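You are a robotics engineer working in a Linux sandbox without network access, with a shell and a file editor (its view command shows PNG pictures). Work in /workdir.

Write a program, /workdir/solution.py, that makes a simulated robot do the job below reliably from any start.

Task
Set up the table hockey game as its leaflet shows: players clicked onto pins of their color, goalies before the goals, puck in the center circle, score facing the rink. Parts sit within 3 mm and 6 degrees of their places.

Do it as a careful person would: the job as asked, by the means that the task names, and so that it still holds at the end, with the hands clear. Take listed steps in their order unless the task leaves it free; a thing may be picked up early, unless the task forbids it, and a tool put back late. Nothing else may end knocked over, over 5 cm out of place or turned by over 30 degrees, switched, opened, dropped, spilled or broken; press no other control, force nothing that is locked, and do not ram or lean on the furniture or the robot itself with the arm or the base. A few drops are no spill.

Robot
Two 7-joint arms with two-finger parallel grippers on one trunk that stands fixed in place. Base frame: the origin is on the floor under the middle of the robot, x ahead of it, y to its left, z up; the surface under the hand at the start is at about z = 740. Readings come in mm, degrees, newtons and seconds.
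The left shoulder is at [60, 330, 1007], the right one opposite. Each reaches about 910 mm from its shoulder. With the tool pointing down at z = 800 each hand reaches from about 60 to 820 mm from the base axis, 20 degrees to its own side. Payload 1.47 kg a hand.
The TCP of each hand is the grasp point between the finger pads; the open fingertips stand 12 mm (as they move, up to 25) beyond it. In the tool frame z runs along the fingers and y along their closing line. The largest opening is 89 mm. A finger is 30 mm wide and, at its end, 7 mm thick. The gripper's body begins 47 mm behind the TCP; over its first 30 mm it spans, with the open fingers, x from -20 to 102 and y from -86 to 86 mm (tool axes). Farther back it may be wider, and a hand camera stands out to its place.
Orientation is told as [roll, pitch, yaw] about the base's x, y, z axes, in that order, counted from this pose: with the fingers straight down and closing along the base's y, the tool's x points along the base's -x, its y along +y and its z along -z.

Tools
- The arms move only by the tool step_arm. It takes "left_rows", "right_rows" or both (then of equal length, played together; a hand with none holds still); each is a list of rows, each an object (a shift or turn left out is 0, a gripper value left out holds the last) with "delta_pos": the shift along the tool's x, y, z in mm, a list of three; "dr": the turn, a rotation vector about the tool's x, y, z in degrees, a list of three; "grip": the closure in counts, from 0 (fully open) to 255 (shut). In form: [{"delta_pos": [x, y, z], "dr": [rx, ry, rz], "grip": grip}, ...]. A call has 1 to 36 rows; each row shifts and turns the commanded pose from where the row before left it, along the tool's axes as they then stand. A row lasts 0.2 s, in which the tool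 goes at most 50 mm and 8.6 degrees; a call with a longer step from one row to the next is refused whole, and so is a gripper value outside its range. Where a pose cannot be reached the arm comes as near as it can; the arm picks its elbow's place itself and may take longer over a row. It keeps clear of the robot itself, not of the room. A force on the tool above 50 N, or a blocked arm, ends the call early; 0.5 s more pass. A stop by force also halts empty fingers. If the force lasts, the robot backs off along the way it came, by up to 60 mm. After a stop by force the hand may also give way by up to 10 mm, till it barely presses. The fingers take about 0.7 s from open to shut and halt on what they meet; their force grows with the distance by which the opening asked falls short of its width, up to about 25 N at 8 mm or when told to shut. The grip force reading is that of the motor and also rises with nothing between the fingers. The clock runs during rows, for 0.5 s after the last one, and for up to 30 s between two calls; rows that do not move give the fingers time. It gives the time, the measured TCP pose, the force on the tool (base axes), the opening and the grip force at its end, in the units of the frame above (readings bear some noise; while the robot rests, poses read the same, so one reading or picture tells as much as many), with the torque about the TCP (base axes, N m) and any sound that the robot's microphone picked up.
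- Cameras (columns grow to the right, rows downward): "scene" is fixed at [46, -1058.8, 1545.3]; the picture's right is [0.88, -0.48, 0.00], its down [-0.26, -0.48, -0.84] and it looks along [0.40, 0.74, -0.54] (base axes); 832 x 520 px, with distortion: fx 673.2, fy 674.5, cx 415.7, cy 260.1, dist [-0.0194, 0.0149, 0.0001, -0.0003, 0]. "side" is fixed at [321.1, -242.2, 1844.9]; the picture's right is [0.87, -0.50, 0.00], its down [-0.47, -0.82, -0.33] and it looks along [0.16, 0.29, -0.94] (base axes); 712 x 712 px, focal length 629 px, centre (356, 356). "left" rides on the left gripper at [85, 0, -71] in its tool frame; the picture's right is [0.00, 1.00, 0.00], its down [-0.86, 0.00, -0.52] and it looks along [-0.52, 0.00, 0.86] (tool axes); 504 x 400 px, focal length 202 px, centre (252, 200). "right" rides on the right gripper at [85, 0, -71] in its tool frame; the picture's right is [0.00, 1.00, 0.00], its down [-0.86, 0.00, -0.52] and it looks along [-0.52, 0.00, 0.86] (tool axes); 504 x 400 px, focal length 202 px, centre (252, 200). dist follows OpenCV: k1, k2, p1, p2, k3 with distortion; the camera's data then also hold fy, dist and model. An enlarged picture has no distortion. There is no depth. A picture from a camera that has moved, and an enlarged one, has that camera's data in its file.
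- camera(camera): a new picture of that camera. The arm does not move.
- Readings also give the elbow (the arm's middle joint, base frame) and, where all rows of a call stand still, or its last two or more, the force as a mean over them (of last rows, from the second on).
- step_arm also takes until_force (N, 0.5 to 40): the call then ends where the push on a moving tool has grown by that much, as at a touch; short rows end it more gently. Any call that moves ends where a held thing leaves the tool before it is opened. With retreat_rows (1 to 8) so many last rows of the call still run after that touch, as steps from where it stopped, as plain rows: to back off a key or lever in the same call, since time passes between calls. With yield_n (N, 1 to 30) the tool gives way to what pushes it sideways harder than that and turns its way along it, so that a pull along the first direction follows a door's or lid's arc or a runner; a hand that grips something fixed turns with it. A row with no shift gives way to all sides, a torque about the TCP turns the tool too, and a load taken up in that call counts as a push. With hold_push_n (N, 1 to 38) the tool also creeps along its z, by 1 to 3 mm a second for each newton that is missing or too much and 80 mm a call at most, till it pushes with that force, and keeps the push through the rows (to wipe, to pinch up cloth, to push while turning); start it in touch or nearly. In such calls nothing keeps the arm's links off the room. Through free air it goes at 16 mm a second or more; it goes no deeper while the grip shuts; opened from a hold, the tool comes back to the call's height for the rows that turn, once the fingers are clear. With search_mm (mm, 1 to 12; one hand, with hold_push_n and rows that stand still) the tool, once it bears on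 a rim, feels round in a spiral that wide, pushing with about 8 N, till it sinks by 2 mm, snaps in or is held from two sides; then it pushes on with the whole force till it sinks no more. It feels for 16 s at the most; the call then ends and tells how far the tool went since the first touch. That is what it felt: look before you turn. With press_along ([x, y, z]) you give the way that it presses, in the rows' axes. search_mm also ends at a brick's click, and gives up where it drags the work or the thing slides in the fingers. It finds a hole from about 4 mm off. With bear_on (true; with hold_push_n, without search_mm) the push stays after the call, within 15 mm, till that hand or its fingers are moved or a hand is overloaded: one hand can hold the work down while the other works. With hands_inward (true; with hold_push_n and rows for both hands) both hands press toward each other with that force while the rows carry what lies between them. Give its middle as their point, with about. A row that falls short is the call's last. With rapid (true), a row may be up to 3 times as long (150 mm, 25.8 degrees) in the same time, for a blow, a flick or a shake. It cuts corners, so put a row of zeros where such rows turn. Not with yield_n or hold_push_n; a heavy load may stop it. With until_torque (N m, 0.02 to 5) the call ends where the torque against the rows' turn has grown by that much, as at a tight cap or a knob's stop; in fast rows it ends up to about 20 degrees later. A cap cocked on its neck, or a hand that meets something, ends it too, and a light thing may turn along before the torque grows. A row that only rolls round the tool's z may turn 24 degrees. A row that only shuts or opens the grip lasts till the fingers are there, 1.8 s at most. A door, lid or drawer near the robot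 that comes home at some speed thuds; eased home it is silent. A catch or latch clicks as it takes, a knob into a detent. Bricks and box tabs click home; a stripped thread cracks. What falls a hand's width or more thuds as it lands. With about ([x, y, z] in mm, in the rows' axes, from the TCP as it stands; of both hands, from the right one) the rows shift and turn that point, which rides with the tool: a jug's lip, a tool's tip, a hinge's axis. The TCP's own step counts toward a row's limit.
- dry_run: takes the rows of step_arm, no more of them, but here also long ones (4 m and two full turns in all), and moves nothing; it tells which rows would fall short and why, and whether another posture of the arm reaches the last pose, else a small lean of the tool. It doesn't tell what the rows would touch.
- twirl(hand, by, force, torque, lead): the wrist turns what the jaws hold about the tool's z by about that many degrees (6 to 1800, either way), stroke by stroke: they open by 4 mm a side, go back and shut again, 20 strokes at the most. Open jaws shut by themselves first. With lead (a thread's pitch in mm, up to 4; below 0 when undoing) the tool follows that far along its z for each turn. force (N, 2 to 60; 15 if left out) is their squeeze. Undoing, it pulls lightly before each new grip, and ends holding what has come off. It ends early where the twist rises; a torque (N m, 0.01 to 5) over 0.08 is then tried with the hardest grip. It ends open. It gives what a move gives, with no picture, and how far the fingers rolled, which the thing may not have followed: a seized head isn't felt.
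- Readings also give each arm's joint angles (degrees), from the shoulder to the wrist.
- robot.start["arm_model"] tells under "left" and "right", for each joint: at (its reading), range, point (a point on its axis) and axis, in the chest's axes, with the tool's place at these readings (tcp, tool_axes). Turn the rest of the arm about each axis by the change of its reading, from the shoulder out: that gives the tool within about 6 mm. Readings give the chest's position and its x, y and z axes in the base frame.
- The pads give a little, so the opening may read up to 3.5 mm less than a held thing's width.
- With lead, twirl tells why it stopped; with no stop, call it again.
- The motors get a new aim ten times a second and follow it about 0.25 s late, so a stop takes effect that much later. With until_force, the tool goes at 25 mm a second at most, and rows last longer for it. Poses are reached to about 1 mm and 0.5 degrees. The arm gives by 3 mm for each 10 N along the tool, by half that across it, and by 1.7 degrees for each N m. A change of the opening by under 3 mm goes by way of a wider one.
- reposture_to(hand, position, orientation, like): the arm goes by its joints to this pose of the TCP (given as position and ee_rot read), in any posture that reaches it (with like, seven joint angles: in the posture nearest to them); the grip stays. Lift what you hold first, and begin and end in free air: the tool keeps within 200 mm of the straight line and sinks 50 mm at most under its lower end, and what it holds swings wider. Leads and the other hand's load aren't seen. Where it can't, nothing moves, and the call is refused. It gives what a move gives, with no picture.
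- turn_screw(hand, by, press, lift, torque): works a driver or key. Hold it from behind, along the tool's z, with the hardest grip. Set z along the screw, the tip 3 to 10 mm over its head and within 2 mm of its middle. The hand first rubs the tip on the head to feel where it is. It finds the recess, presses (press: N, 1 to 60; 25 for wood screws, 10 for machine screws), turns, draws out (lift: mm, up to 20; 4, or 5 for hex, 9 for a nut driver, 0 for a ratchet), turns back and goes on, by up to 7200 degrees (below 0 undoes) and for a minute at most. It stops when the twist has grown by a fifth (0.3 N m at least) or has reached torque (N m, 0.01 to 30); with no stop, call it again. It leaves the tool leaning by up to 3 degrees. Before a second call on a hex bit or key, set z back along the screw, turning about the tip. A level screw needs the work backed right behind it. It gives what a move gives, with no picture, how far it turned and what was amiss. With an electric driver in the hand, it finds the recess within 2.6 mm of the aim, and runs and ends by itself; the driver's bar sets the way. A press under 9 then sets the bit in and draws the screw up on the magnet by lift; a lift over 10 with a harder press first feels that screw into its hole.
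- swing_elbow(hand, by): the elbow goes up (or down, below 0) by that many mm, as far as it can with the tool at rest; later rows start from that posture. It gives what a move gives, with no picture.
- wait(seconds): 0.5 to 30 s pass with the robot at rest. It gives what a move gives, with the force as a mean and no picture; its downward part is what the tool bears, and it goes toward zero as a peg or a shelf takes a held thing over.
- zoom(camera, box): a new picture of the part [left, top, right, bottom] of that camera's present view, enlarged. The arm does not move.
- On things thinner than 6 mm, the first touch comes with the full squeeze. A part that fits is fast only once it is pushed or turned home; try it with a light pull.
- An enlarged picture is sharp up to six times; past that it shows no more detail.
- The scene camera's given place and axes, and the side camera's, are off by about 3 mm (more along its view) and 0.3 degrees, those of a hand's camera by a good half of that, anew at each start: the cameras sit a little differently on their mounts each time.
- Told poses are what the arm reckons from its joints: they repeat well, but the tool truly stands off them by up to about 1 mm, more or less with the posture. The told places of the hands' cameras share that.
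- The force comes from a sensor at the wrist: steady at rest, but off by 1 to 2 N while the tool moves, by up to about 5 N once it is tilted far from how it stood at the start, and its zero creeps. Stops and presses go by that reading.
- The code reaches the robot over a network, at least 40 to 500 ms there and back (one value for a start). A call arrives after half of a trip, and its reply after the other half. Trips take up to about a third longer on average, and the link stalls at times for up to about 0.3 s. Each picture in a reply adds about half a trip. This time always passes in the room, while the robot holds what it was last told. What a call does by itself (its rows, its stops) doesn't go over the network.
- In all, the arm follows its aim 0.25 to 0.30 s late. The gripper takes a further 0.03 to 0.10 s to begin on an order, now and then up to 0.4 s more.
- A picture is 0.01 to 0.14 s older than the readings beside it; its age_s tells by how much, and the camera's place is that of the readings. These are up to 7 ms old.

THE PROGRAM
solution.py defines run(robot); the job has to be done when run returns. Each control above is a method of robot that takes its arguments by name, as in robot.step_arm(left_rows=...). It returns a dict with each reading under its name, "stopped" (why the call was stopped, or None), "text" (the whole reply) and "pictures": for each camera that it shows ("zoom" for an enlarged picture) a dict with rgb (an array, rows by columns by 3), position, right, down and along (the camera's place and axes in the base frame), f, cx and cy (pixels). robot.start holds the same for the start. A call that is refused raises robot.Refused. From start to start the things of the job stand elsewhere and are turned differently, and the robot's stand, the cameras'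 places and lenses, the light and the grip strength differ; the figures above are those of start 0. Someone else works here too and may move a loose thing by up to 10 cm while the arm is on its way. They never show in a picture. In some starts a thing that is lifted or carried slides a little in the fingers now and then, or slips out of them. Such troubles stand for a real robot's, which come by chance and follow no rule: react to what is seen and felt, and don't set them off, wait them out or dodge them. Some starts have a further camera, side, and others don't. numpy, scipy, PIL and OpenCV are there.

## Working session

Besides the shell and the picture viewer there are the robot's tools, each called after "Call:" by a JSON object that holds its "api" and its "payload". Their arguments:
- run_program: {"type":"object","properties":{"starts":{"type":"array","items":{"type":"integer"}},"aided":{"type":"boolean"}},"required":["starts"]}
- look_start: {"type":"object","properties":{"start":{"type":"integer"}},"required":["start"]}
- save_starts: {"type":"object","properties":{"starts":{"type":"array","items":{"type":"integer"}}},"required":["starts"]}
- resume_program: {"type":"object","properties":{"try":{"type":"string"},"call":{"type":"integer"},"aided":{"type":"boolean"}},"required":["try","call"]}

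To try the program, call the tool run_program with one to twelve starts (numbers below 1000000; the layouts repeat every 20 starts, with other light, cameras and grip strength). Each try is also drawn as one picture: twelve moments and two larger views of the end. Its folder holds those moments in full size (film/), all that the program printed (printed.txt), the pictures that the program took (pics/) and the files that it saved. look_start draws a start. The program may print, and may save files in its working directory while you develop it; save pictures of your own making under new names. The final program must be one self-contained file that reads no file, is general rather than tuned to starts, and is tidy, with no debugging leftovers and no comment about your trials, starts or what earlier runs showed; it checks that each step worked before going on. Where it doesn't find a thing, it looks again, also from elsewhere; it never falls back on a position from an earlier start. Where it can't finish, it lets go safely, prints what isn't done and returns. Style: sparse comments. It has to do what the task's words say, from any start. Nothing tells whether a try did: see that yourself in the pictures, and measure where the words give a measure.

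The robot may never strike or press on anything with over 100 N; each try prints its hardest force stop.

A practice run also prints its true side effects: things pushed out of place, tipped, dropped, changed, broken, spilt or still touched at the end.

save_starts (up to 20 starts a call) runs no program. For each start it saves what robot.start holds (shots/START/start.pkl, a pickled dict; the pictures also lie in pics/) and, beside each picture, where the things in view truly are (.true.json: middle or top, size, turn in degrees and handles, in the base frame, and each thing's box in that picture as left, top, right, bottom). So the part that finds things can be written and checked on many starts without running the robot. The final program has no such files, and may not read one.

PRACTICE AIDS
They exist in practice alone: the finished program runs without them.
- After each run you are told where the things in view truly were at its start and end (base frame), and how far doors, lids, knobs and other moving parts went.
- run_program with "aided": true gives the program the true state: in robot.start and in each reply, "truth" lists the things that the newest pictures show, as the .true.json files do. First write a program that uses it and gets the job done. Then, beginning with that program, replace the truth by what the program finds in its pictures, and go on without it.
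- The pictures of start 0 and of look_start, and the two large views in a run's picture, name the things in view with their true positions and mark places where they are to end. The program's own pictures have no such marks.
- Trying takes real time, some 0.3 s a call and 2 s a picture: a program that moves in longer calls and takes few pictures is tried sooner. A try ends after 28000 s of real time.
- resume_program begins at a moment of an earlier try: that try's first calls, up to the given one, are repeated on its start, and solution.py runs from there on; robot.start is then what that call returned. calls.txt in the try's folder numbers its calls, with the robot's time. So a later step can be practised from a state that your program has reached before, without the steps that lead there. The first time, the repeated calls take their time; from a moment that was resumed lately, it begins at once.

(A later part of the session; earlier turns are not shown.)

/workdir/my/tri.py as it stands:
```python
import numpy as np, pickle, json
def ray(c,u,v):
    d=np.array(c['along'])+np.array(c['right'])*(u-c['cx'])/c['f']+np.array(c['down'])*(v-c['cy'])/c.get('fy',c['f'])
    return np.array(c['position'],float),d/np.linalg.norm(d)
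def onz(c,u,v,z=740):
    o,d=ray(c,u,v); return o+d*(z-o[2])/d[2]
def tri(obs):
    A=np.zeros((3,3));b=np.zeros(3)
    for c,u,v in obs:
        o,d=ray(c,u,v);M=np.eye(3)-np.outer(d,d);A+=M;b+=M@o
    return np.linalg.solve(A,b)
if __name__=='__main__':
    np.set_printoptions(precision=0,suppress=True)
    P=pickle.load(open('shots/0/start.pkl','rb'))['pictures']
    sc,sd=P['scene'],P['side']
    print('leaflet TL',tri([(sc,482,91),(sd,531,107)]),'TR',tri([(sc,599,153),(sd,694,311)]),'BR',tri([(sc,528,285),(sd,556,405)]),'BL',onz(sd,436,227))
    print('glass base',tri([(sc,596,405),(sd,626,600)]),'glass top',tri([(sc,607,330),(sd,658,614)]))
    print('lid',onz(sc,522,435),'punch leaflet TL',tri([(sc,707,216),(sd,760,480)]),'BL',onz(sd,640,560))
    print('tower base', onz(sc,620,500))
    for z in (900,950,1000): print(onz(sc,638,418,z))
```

View /workdir/runs/011_start1/h.png

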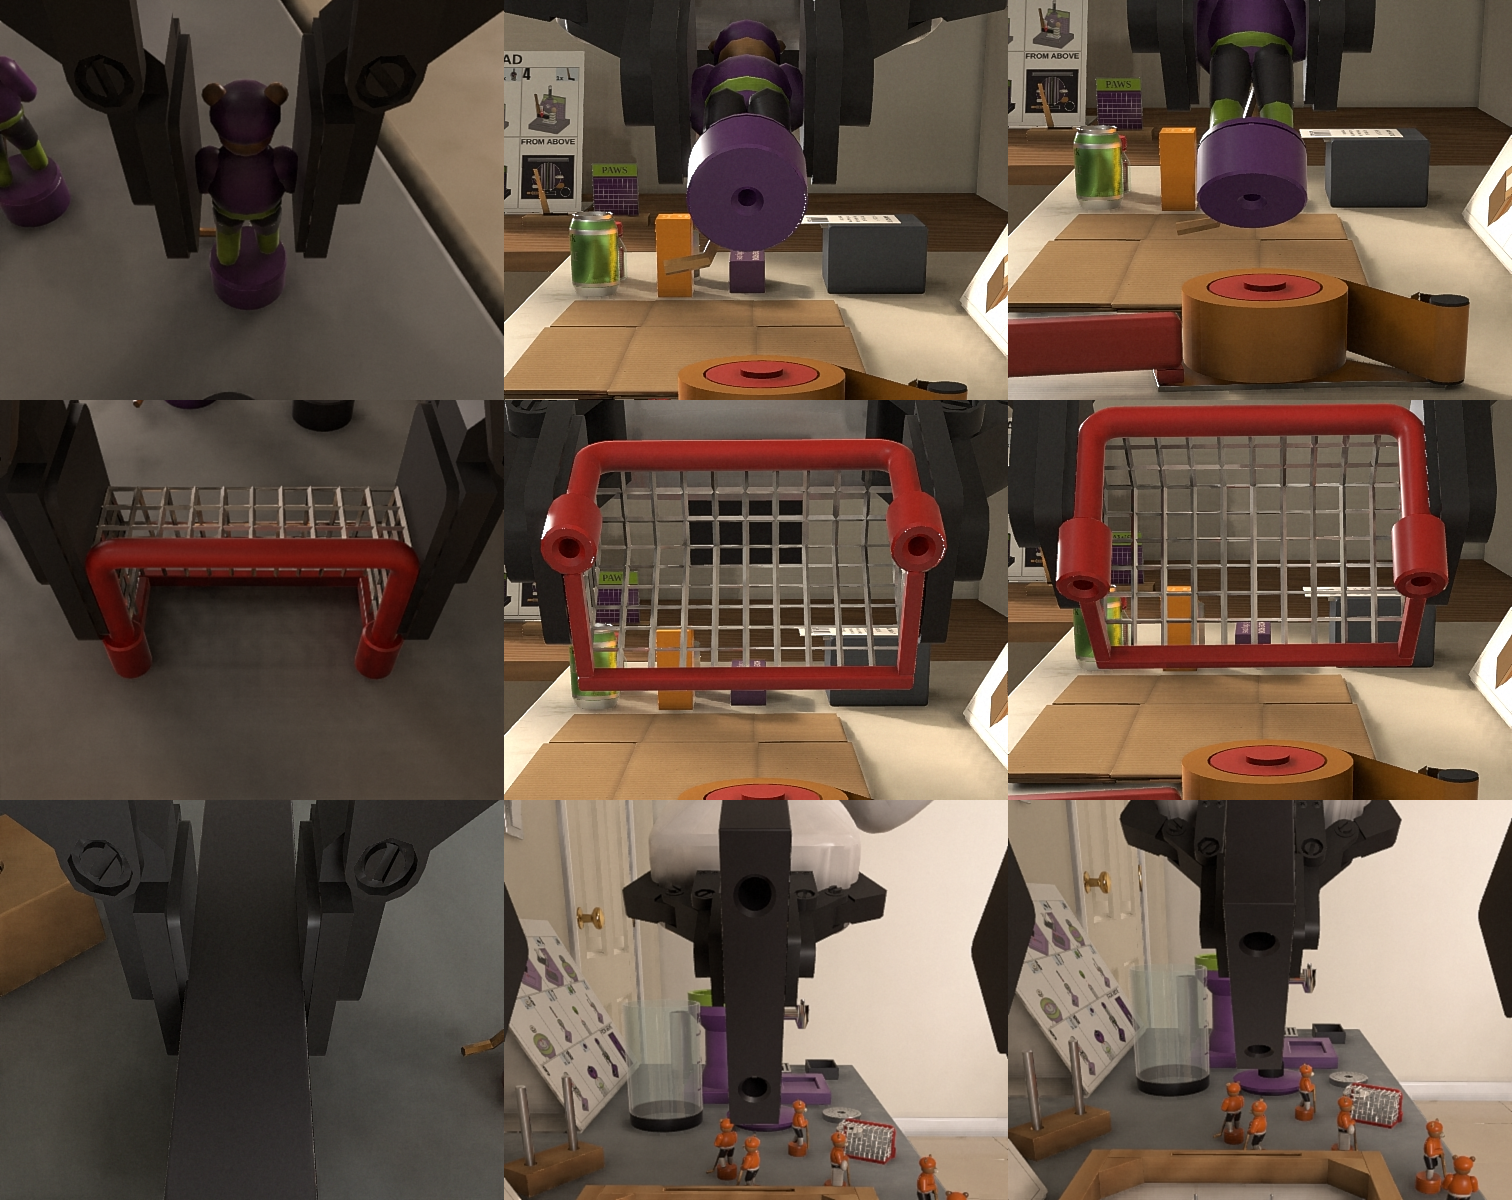

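View /workdir/my/floor.png

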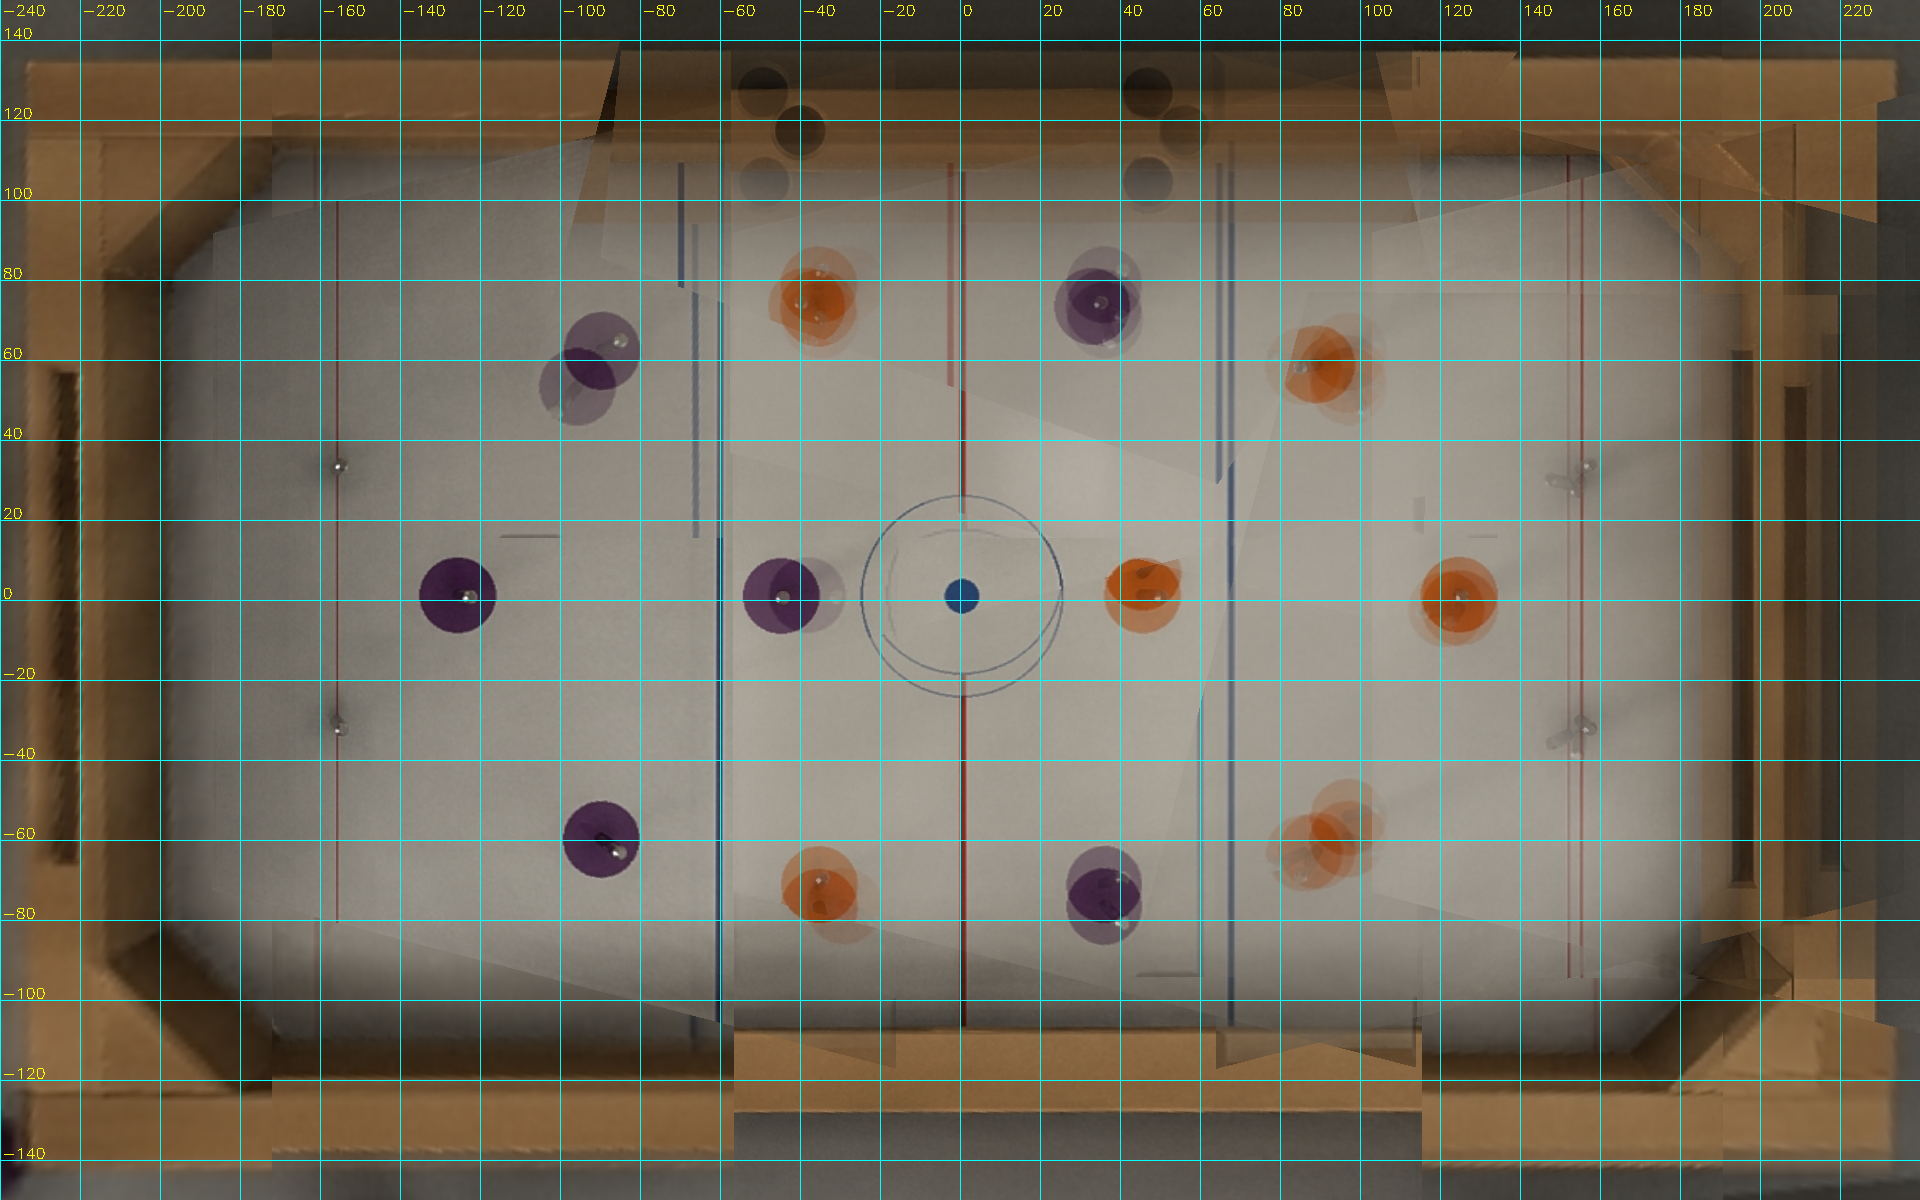

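View /workdir/my/top.png

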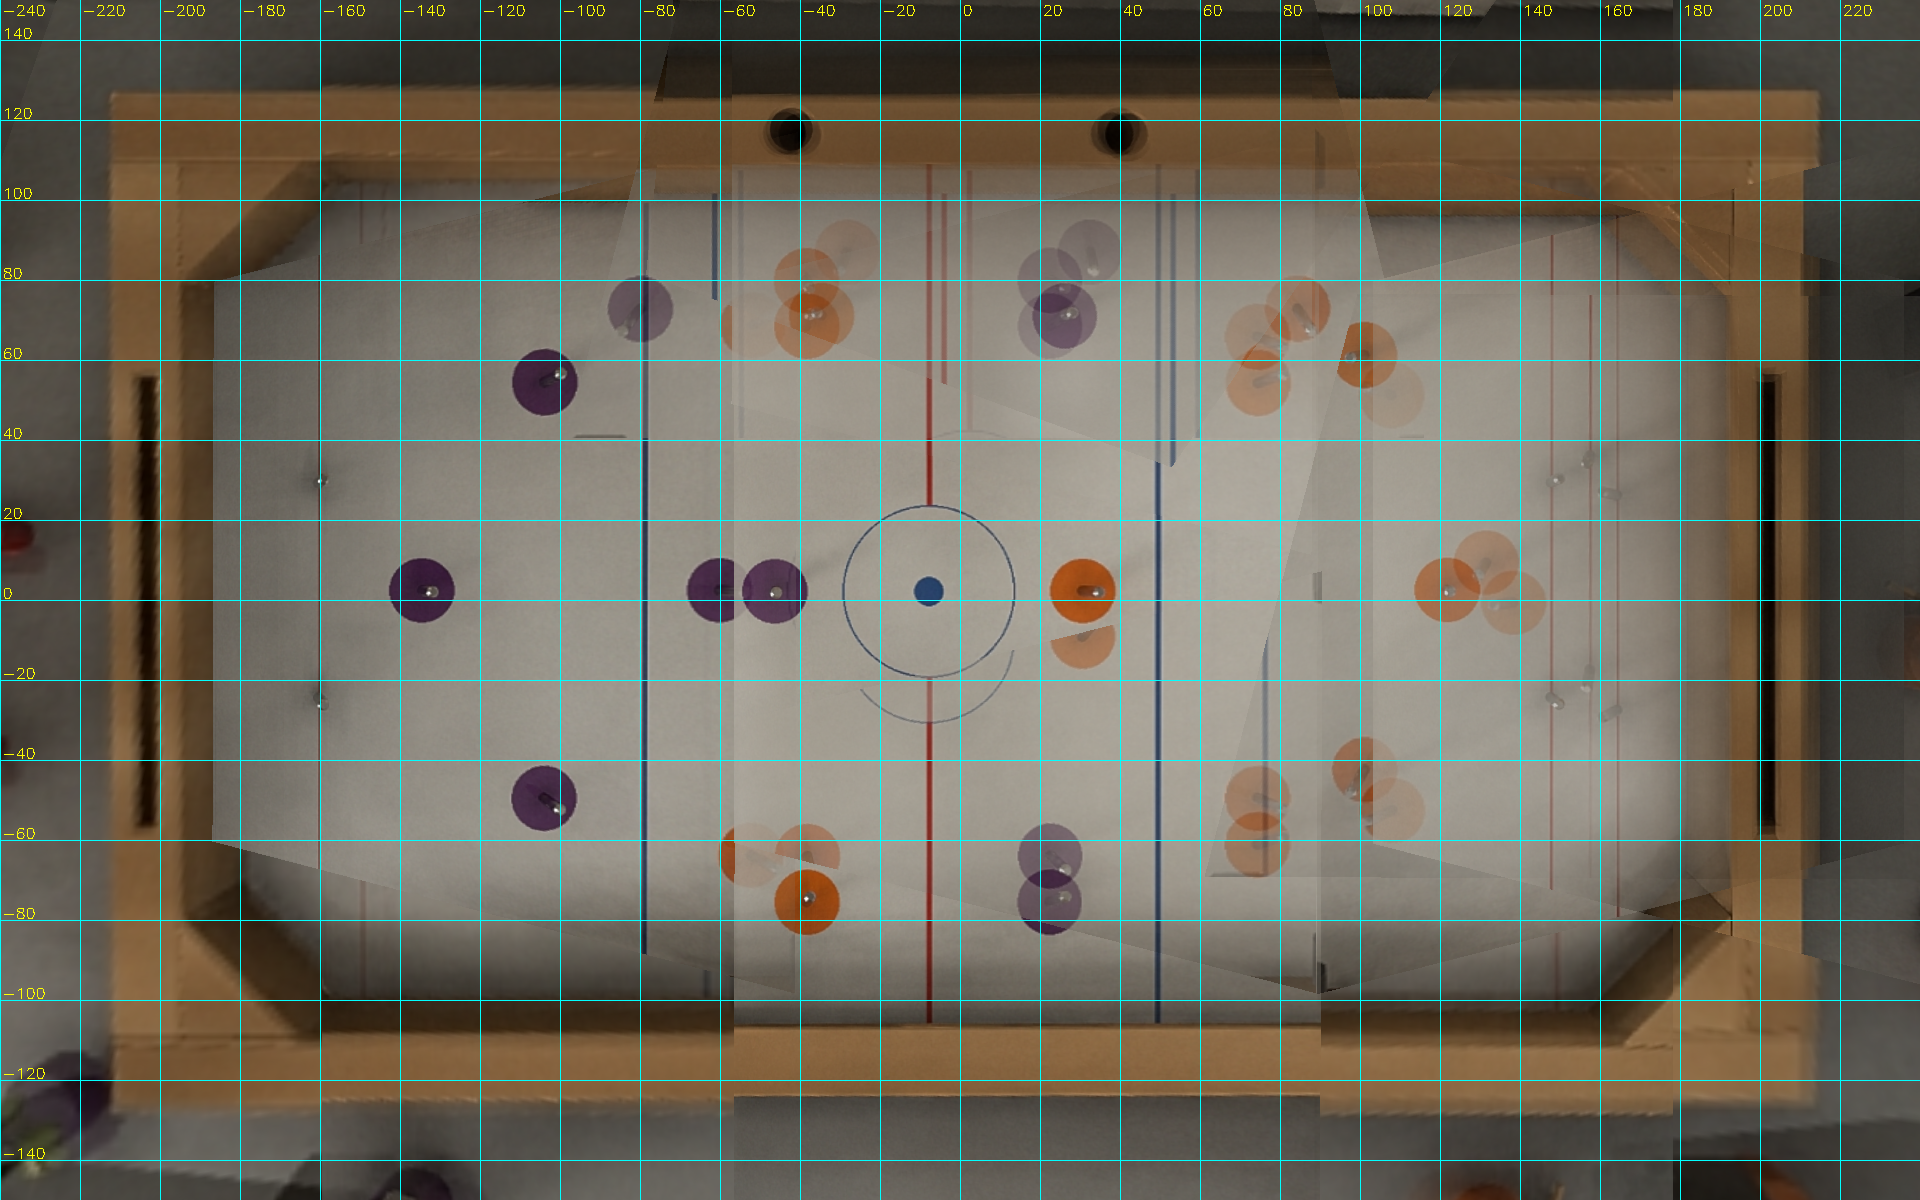

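```bash
cd /workdir && cat > my/fig0.py <<'E'
import sys; sys.path.insert(0,'my')
from tri import *
from scipy.spatial.transform import Rotation as Rot
np.set_printoptions(precision=1,suppress=True)
o=pickle.load(open('runs/007_start0/out.pkl','rb'))
def mk(prefix,yaw,c):
    names=[k for k in o if k.startswith(prefix)]
    R=Rot.from_euler('z',yaw,degrees=True).as_matrix()
    def T(*a):
        P=tri([(o[names[int(y//400)*3+int(x//504)]][1],503.5-x%504,399.5-y%400) for x,y in a])
        return R.T@(P-[*c,740])
    return T
T=mk('sk',-116,(391,-98))
pts=dict(
base=[(250,292),(742,300),(1243,297),(245,714),(763,712),(1278,706),(274,1094),(774,1088)],
snout=[(236,86),(761,89),(1287,83),(229,867),(731,872),(1296,989)],
top=[(209,163),(746,177),(1293,173),(714,937)],
heel=[(271,378),(820,357),(1334,320),(1203,708),(184,1141),(702,1158),(1262,917)],
tip=[(313,391),(862,350),(1346,301),(708,681),(1165,720),(166,1168),(701,1190),(1220,893)],
lelb=[(315,168),(806,152),(700,563),(1217,584),(258,995),(783,995)],
lhand=[(252,209),(782,207),(221,986),(727,996)],
relb=[(180,153),(682,182),(1235,207),(292,600),(836,583)],
rhand=[(222,168),(750,178),(1290,180)],
rsh=[(195,97),(692,122),(1222,143),(260,535),(820,530)],
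lsh=[(303,111),(790,97),(712,515),(1238,531),(273,938),(793,933)],
earR=[(697,12),(1223,32),(262,435),(809,425),(1319,1083)],
earL=[(725,413),(1249,424),(270,826),(788,823),(1216,1028)],
helmet=[(738,28),(1236,38),(243,445),(766,446),(1286,441),(280,836),(780,835)],
head=[(245,62),(741,66),(1243,70),(250,475),(768,472),(1287,473),(275,866),(773,866)],
torso=[(242,135),(738,145),(1238,160),(240,555),(762,560),(1284,560),(283,950),(783,950)],
lankle=[(283,275),(762,268),(218,683),(730,700),(1257,708),(280,1103),(793,1095)],
rankle=[(216,276),(718,297),(1246,310),(272,710),(797,703),(1303,678)],
lknee=[(277,245),(738,655),(1245,655),(255,1055),(767,1055)],
rknee=[(215,235),(718,255),(1243,266),(270,668),(796,660),(1302,640)],
lhip=[(735,615),(1255,612),(280,1010),(785,1010)],
rhip=[(712,205),(1240,215),(250,620),(793,620)],
)
b=T(*pts['base']);print(b);b[2]=0
for k,v in pts.items(): print(k,T(*v)-b)
T=mk('go',48,(444,345))
b=T((237,322),(728,305),(1243,290),(251,690),(778,685),(1288,700),(271,1118),(753,1118));print(b);b[2]=0
print('rglove',T((309,219),(737,219),(1184,199),(167,558),(842,975),(1170,948))-b)
print('lglove',T((1325,160),(316,582),(785,603),(1233,607),(185,985),(1325,1098))-b)
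print('pad corner',T((246,338),(745,322))-b, T((779,707),(1298,720),(236,1125))-b)
E
python3 my/fig0.py; python3 - <<'E'
import sys; sys.path.insert(0,'/workdir/my')
from tri import *
np.set_printoptions(precision=1,suppress=True)
o=pickle.load(open('/workdir/runs/009_start0/out.pkl','rb'))
def back(name,x,y,axis,val=0):
    c=o[name];p,R=c['other'];O,d=ray(c,503.5-x%504,399.5-y%400);O=R.T@(O-p);d=R.T@d
    return O+d*(val-O[axis])/d[axis]
print([k for k in o])
for nm,ps in dict(tipL=(236,275),tipR=(271,275),fingertop=(236,228),knuckle=(238,195),knuckleR=(269,195)).items(): print(nm,back('gy88',*ps,1,-50),back('gy88',*ps,1,50))
for nm,ps in dict(rearTL=(191,119),rearBL=(193,166),rearBR=(217,170),bodyTL=(211,82),bodyTR=(296,82),bodyBL=(235,208),bodyBR=(283,205),camA=(352,148),camB=(371,163),camC=(353,191),camD=(332,178),arm=(296,115)).items(): print(nm,back('gy88',*ps,1,0))
for v,L in (('gx88',[(1322,284),(1315,284),(1336,272),(1336,228),(1375,175),(1371,162),(1335,143),(1332,190),(1327,42)]),('gx60',[(297,695),(309,685),(312,640),(355,593),(325,556)]),('gx40',[(790,699),(800,688),(803,642),(848,600),(830,565)]),('gx20',[(1283,700),(1292,689),(1296,642),(1341,608),(1335,582)])):
    print(v,o[v]['w'],[back(v,x,y,0,10)[1:].round(0).tolist() for x,y in L])
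print('cam',back('gx88',1283,148,0,95),back('gx88',1242,148,0,95))
E
```

```text
[-2.   2.8 10.7]
base [ 0.   0.  10.7]
snout [ 0.2 -7.  54.4]
top [-3.3 -9.7 41.6]
heel [  8.3 -14.8   3.2]
tip [ 16.1 -15.7   2.6]
lelb [11.6 -0.7 38.7]
lhand [ 3.4 -8.5 34. ]
relb [-11.2  -2.6  38.8]
rhand [-1.9 -8.7 40.1]
rsh [-8.1 -0.1 48.3]
lsh [ 9.   1.1 48.1]
earR [-6.6  0.5 64.7]
earL [ 5.8  1.1 64.7]
helmet [ 0.1  0.3 60.7]
head [-0.1 -0.6 55.6]
torso [ 0.   0.8 41.3]
lankle [ 5.7  2.5 13.8]
rankle [-5.8 -2.1 13.6]
lknee [ 5.3 -1.5 22.6]
rknee [-5.4 -1.9 22.7]
lhip [ 4.7  1.7 32.3]
rhip [-4.4 -0.2 31.9]
[-1.7  5.   9.9]
rglove [-12.7  -7.   37.5]
lglove [13.7 -6.6 38. ]
pad corner [ 0.9 -2.9  4.3] [ 5.3  0.4 10. ]
['gy88', 'gy40', 'gx88', 'gx60', 'gx40', 'gx20', 'h90_800', 'h90_790', 'h90_780', 'h120_790', 'h150_790', 'h180_790', 'h180_805', 'h210_790', 'h240_790', 'h90_815']
tipL [-19.6 -50.   12.9] [-16.   50.   10.5]
tipR [ 20.3 -50.   12.9] [15.6 50.  10.5]
fingertop [-19.  -50.  -36.5] [-15.5  50.  -28.6]
knuckle [-16.4 -50.  -69.3] [-13.5  50.  -54.5]
knuckleR [ 16.9 -50.  -69.3] [ 12.9  50.  -54.6]
rearTL [ -57.2    0.  -124.4]
rearBL [-57.1   0.  -86.5]
rearBR [-34.6   0.  -83.2]
bodyTL [ -38.     0.  -152.6]
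bodyTR [  37.8    0.  -152.9]
bodyBL [-18.    0.  -50.5]
bodyBR [ 28.6   0.  -53.3]
camA [  91.8    0.  -101.7]
camB [110.7   0.  -89.4]
camC [ 95.6   0.  -65.6]
camD [ 74.7   0.  -76.7]
arm [  38.6    0.  -127.8]
gx88 88.7 [[-48.0, 11.0], [-42.0, 12.0], [-59.0, 2.0], [-57.0, -30.0], [-84.0, -67.0], [-81.0, -76.0], [-53.0, -88.0], [-53.0, -57.0], [-45.0, -150.0]]
gx60 88.7 [[-35.0, 20.0], [-44.0, 12.0], [-45.0, -21.0], [-76.0, -55.0], [-52.0, -80.0]]
gx40 88.7 [[-26.0, 23.0], [-34.0, 15.0], [-35.0, -20.0], [-68.0, -50.0], [-53.0, -74.0]]
gx20 88.7 [[-17.0, 24.0], [-24.0, 15.0], [-26.0, -20.0], [-60.0, -44.0], [-55.0, -62.0]]
cam [ 95.  -11.5 -67.5] [ 95.   12.7 -67.4]
```

```bash
cd /workdir; ls; ls my runs shots/0 shots/0/pics; cat my/base.py; cat my/tri.py; cat my/kin.py
```

```text
my
pics
runs
shots
solution.py
start0
my:
base.py
fig0.py
floor.png
kin.py
rinkm.py
sheet.py
sheet0.png
sheet12.png
sheet16.png
sheet4.png
sheet8.png
t.png
top.png
tri.py

runs:
002_start1
003_start0
004_start0
005_start0
006_start0
007_start0
008_start0
008_start13
008_start2
008_start3
008_start4
008_start5
009_start0
010_start1
011_start1

shots/0:
pics
start.pkl

shots/0/pics:
000_left.json
000_left.png
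000_left.true.json
000_right.json
000_right.png
000_right.true.json
000_scene.json
000_scene.png
000_scene.true.json
000_side.json
000_side.png
000_side.true.json
import numpy as np, cv2, math, pickle, time
from scipy.spatial.transform import Rotation as Rot
R0=np.diag([-1.,1.,-1.])
UP=np.array([0,0,1.])
def unit(v): return v/np.linalg.norm(v)
def rotv(v): return Rot.from_rotvec(v,degrees=True).as_matrix()
def wrap(a): return (a+180)%360-180
def pose(r,h):
    return np.array(r[h+'_position'],float), Rot.from_euler('xyz',r[h+'_ee_rot'],degrees=True).as_matrix()@R0
def ori(yaw=0,pitch=0,roll=0):
    return Rot.from_euler('xyz',[roll,pitch,yaw],degrees=True).as_matrix()@R0
def swing_twist(R):
    z=-R[:,2]; ax=np.cross(UP,z); s=np.linalg.norm(ax)
    sw=ax/s*math.degrees(math.atan2(s,z[2])) if s>1e-9 else np.zeros(3)
    T=rotv(-sw)@R@R0
    return sw,math.degrees(math.atan2(T[1,0],T[0,0]))
def posture(h,p,R):
    sg=1 if h=='right' else -1
    S=np.array([60,-330*sg,1007.]); z=R[:,2]
    L1,L2=297.67,351.16
    F=p-S-246.8*z
    n=np.array([F[0],F[1],0]); n=unit(n-z*(n@z))
    for _ in range(12):
        W=F-76*n; r=math.hypot(W[0],W[1]); D=np.linalg.norm(W); az=math.atan2(W[1],W[0])
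        b=math.acos(np.clip((D*D-L1*L1-L2*L2)/(2*L1*L2),-1,1))
        j2=math.atan2(r,W[2])-math.atan2(L2*math.sin(b),L1+L2*math.cos(b))-0.1773
        j4=b+0.3998
        f=np.array([math.sin(j2+j4)*math.cos(az),math.sin(j2+j4)*math.sin(az),math.cos(j2+j4)])
        y=np.array([-math.sin(az),math.cos(az),0])
        m=unit(np.cross(f,z)); 
        if m@y<0: m=-m
        n=unit(n+np.cross(z,m))
    j5=math.atan2(np.cross(y,m)@f,y@m); j6=math.atan2(np.cross(f,z)@m,f@z); j7=math.atan2(np.cross(n,R[:,0])@z,n@R[:,0])
    return np.degrees([sg*az,j2,0,j4,sg*j5,j6,sg*j7]),D
class Arm:
    def __init__(s,robot,h):
        s.robot=robot;s.h=h;s.p,s.R=pose(robot.start,h); s.last=robot.start; s.sg=1 if h=='right' else -1
    def rows(s,p,R,v=48,w=8.4,grip=None):
        s0,t0=swing_twist(s.R); s1,t1=swing_twist(R)
        q,_=posture(s.h,p,R); j=s.last[s.h+'_joint angles']
        az=lambda P: math.degrees(math.atan2(P[1]+330*s.sg,P[0]-60))
        want=az(p)-az(s.p)-s.sg*(q[6]-j[6])
        dt=want+wrap(t1-t0-want)
        n=max(1,int(math.ceil(max(np.linalg.norm(p-s.p)/v,(abs(dt)+np.linalg.norm(s1-s0))/w))))
        rows=[];Ra=s.R
        for i in range(1,n+1):
            Rb=rotv(s0+(s1-s0)*i/n)@rotv(UP*(t0+dt*i/n))@R0
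            row={'delta_pos':(Ra.T@(p-s.p)/n).tolist(),'dr':Rot.from_matrix(Ra.T@Rb).as_rotvec(degrees=True).tolist()}
            if grip is not None: row['grip']=grip
            rows.append(row);Ra=Rb
        return rows
    def took(s,r,p,R):
        s.p,s.R=p,R; s.last=r
        pm,Rm=pose(r,s.h)
        if r['stopped'] or np.linalg.norm(pm-p)>4:
            print('SHORT',s.h,p.round(1),pm,r['stopped']); s.p,s.R=pm,Rm
    def go(s,p,R=None,grip=None,v=48,**kw):
        p=np.array(p,float); R=s.R if R is None else R
        rows=s.rows(p,R,grip=grip,v=v)
        for i in range(0,len(rows),36):
            r=s.robot.step_arm(**{s.h+'_rows':rows[i:i+36]},**kw)
        s.took(r,p,R)
        return r
    def grip(s,g):
        s.last=r=s.robot.step_arm(**{s.h+'_rows':[{'grip':g}]})
        return r[s.h+'_grip_width']
    def repost(s,p,yaw,pitch=0):
        p=np.array(p,float);R=ori(yaw,pitch);q,_=posture(s.h,p,R)
        r=s.robot.reposture_to(hand=s.h,position=p.tolist(),orientation=[0,pitch,wrap(yaw)],like=q.tolist())
        print('repost',q.round(1),r[s.h+'_joint angles'],r['t'],r[s.h+'_position'])
        s.took(r,p,R)
def counts(w): return int(np.clip(np.interp(w,[0,8,18.9,36.7,54.1,72.1,88.7],[253,230,200,150,100,50,0]),0,255))
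def project(c,P):
    d=np.asarray(P,float)-c['position']
    z=d@c['along']
    return np.stack([c['cx']+c['f']*(d@c['right'])/z,c['cy']+c['f']*(d@c['down'])/z],-1)
def zoom_at(robot,cam,c,P,k):
    u,v=project(c,P); H,W=c['rgb'].shape[:2]
    w,h=W/k/2,H/k/2
    u=min(max(u,w),W-w); v=min(max(v,h),H-h)
    return robot.zoom(camera=cam,box=[round(u-w),round(v-h),round(u+w),round(v+h)])['pictures']['zoom']
def save(name,im):
    cv2.imwrite(name,np.ascontiguousarray(im[...,::-1]))
CAMP=np.array([85,0,-71.]); CAMA=np.array([-0.5163,0,0.8564])
def view_pose(P,yaw,pitch,dist,off=0):
    R=ori(yaw,pitch)
    a=np.radians(31.08-off)
    d=np.array([-np.sin(a),0,np.cos(a)])
    return np.array(P,float)-R@(CAMP+d*dist),R
def cam_of(robot,h):
    return robot.camera(camera=h)['pictures'][h]
def look(A,P,k):
    p,R=pose(A.last,A.h)
    c=dict(position=p+R@CAMP,right=R[:,1],along=R@CAMA,down=R@np.array([-0.8564,0,-0.5163]),f=201.5,cx=252,cy=200,rgb=np.zeros((400,504)))
    z=zoom_at(A.robot,A.h,c,P,k); z['tool']=(p,R); z['w']=A.last[A.h+'_grip_width']
    return z
def mosaic(name,ims,n=3):
    ims=[cv2.resize(i,(504,400)) for i in ims]
    while len(ims)%n: ims.append(ims[0]*0)
    save(name,np.vstack([np.hstack(ims[j:j+n]) for j in range(0,len(ims),n)]))
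def truth(r,name,near):
    T=[t for t in r.get('truth',[]) if name in t['name']]
    return min(T,key=lambda t:np.linalg.norm(np.array(t['centre'][:2])-near[:2])) if T else None
import numpy as np, pickle, json
def ray(c,u,v):
    d=np.array(c['along'])+np.array(c['right'])*(u-c['cx'])/c['f']+np.array(c['down'])*(v-c['cy'])/c.get('fy',c['f'])
    return np.array(c['position'],float),d/np.linalg.norm(d)
def onz(c,u,v,z=740):
    o,d=ray(c,u,v); return o+d*(z-o[2])/d[2]
def tri(obs):
    A=np.zeros((3,3));b=np.zeros(3)
    for c,u,v in obs:
        o,d=ray(c,u,v);M=np.eye(3)-np.outer(d,d);A+=M;b+=M@o
    return np.linalg.solve(A,b)
if __name__=='__main__':
    np.set_printoptions(precision=0,suppress=True)
    P=pickle.load(open('shots/0/start.pkl','rb'))['pictures']
    sc,sd=P['scene'],P['side']
    print('leaflet TL',tri([(sc,482,91),(sd,531,107)]),'TR',tri([(sc,599,153),(sd,694,311)]),'BR',tri([(sc,528,285),(sd,556,405)]),'BL',onz(sd,436,227))
    print('glass base',tri([(sc,596,405),(sd,626,600)]),'glass top',tri([(sc,607,330),(sd,658,614)]))
    print('lid',onz(sc,522,435),'punch leaflet TL',tri([(sc,707,216),(sd,760,480)]),'BL',onz(sd,640,560))
    print('tower base', onz(sc,620,500))
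    for z in (900,950,1000): print(onz(sc,638,418,z))
import numpy as np, pickle
from scipy.spatial.transform import Rotation as Rot
def fk(m,q):
    R=np.eye(3); t=np.zeros(3); pts=[];axs=[]
    for i in range(7):
        a=np.array(m['axis'][i]); a=a/np.linalg.norm(a); p=np.array(m['point'][i])
        pts.append(R@p+t); axs.append(R@a)
        Ri=Rot.from_rotvec(a*np.radians(q[i]-m['at'][i])).as_matrix()
        t=R@(p-Ri@p)+t; R=R@Ri
    return R@np.array(m['tcp'])+t, R@np.array(m['tool_axes']).T, np.array(pts), np.array(axs)
if __name__=='__main__':
    np.set_printoptions(precision=2,suppress=True)
    for s in (0,1,7):
        d=pickle.load(open(f'shots/{s}/start.pkl','rb'))
        for h in ('left','right'):
            m=d['arm_model'][h]
            p,R,pts,axs=fk(m,np.zeros(7))
            print(s,h,p,R.round(2).tolist()); print(np.hstack([pts,axs]))
    d=pickle.load(open(f'shots/0/start.pkl','rb'))
    print(fk(d['arm_model']['right'],[23.4, 63.6, 2.1, 24.0, -5.4, 84.7, -155.8])[0]+[0,0,1007])
    print(fk(d['arm_model']['left'],[159.0, -66.1, -118.8, 32.4, -53.6, 96.0, -172.7])[0]+[0,0,1007])
```

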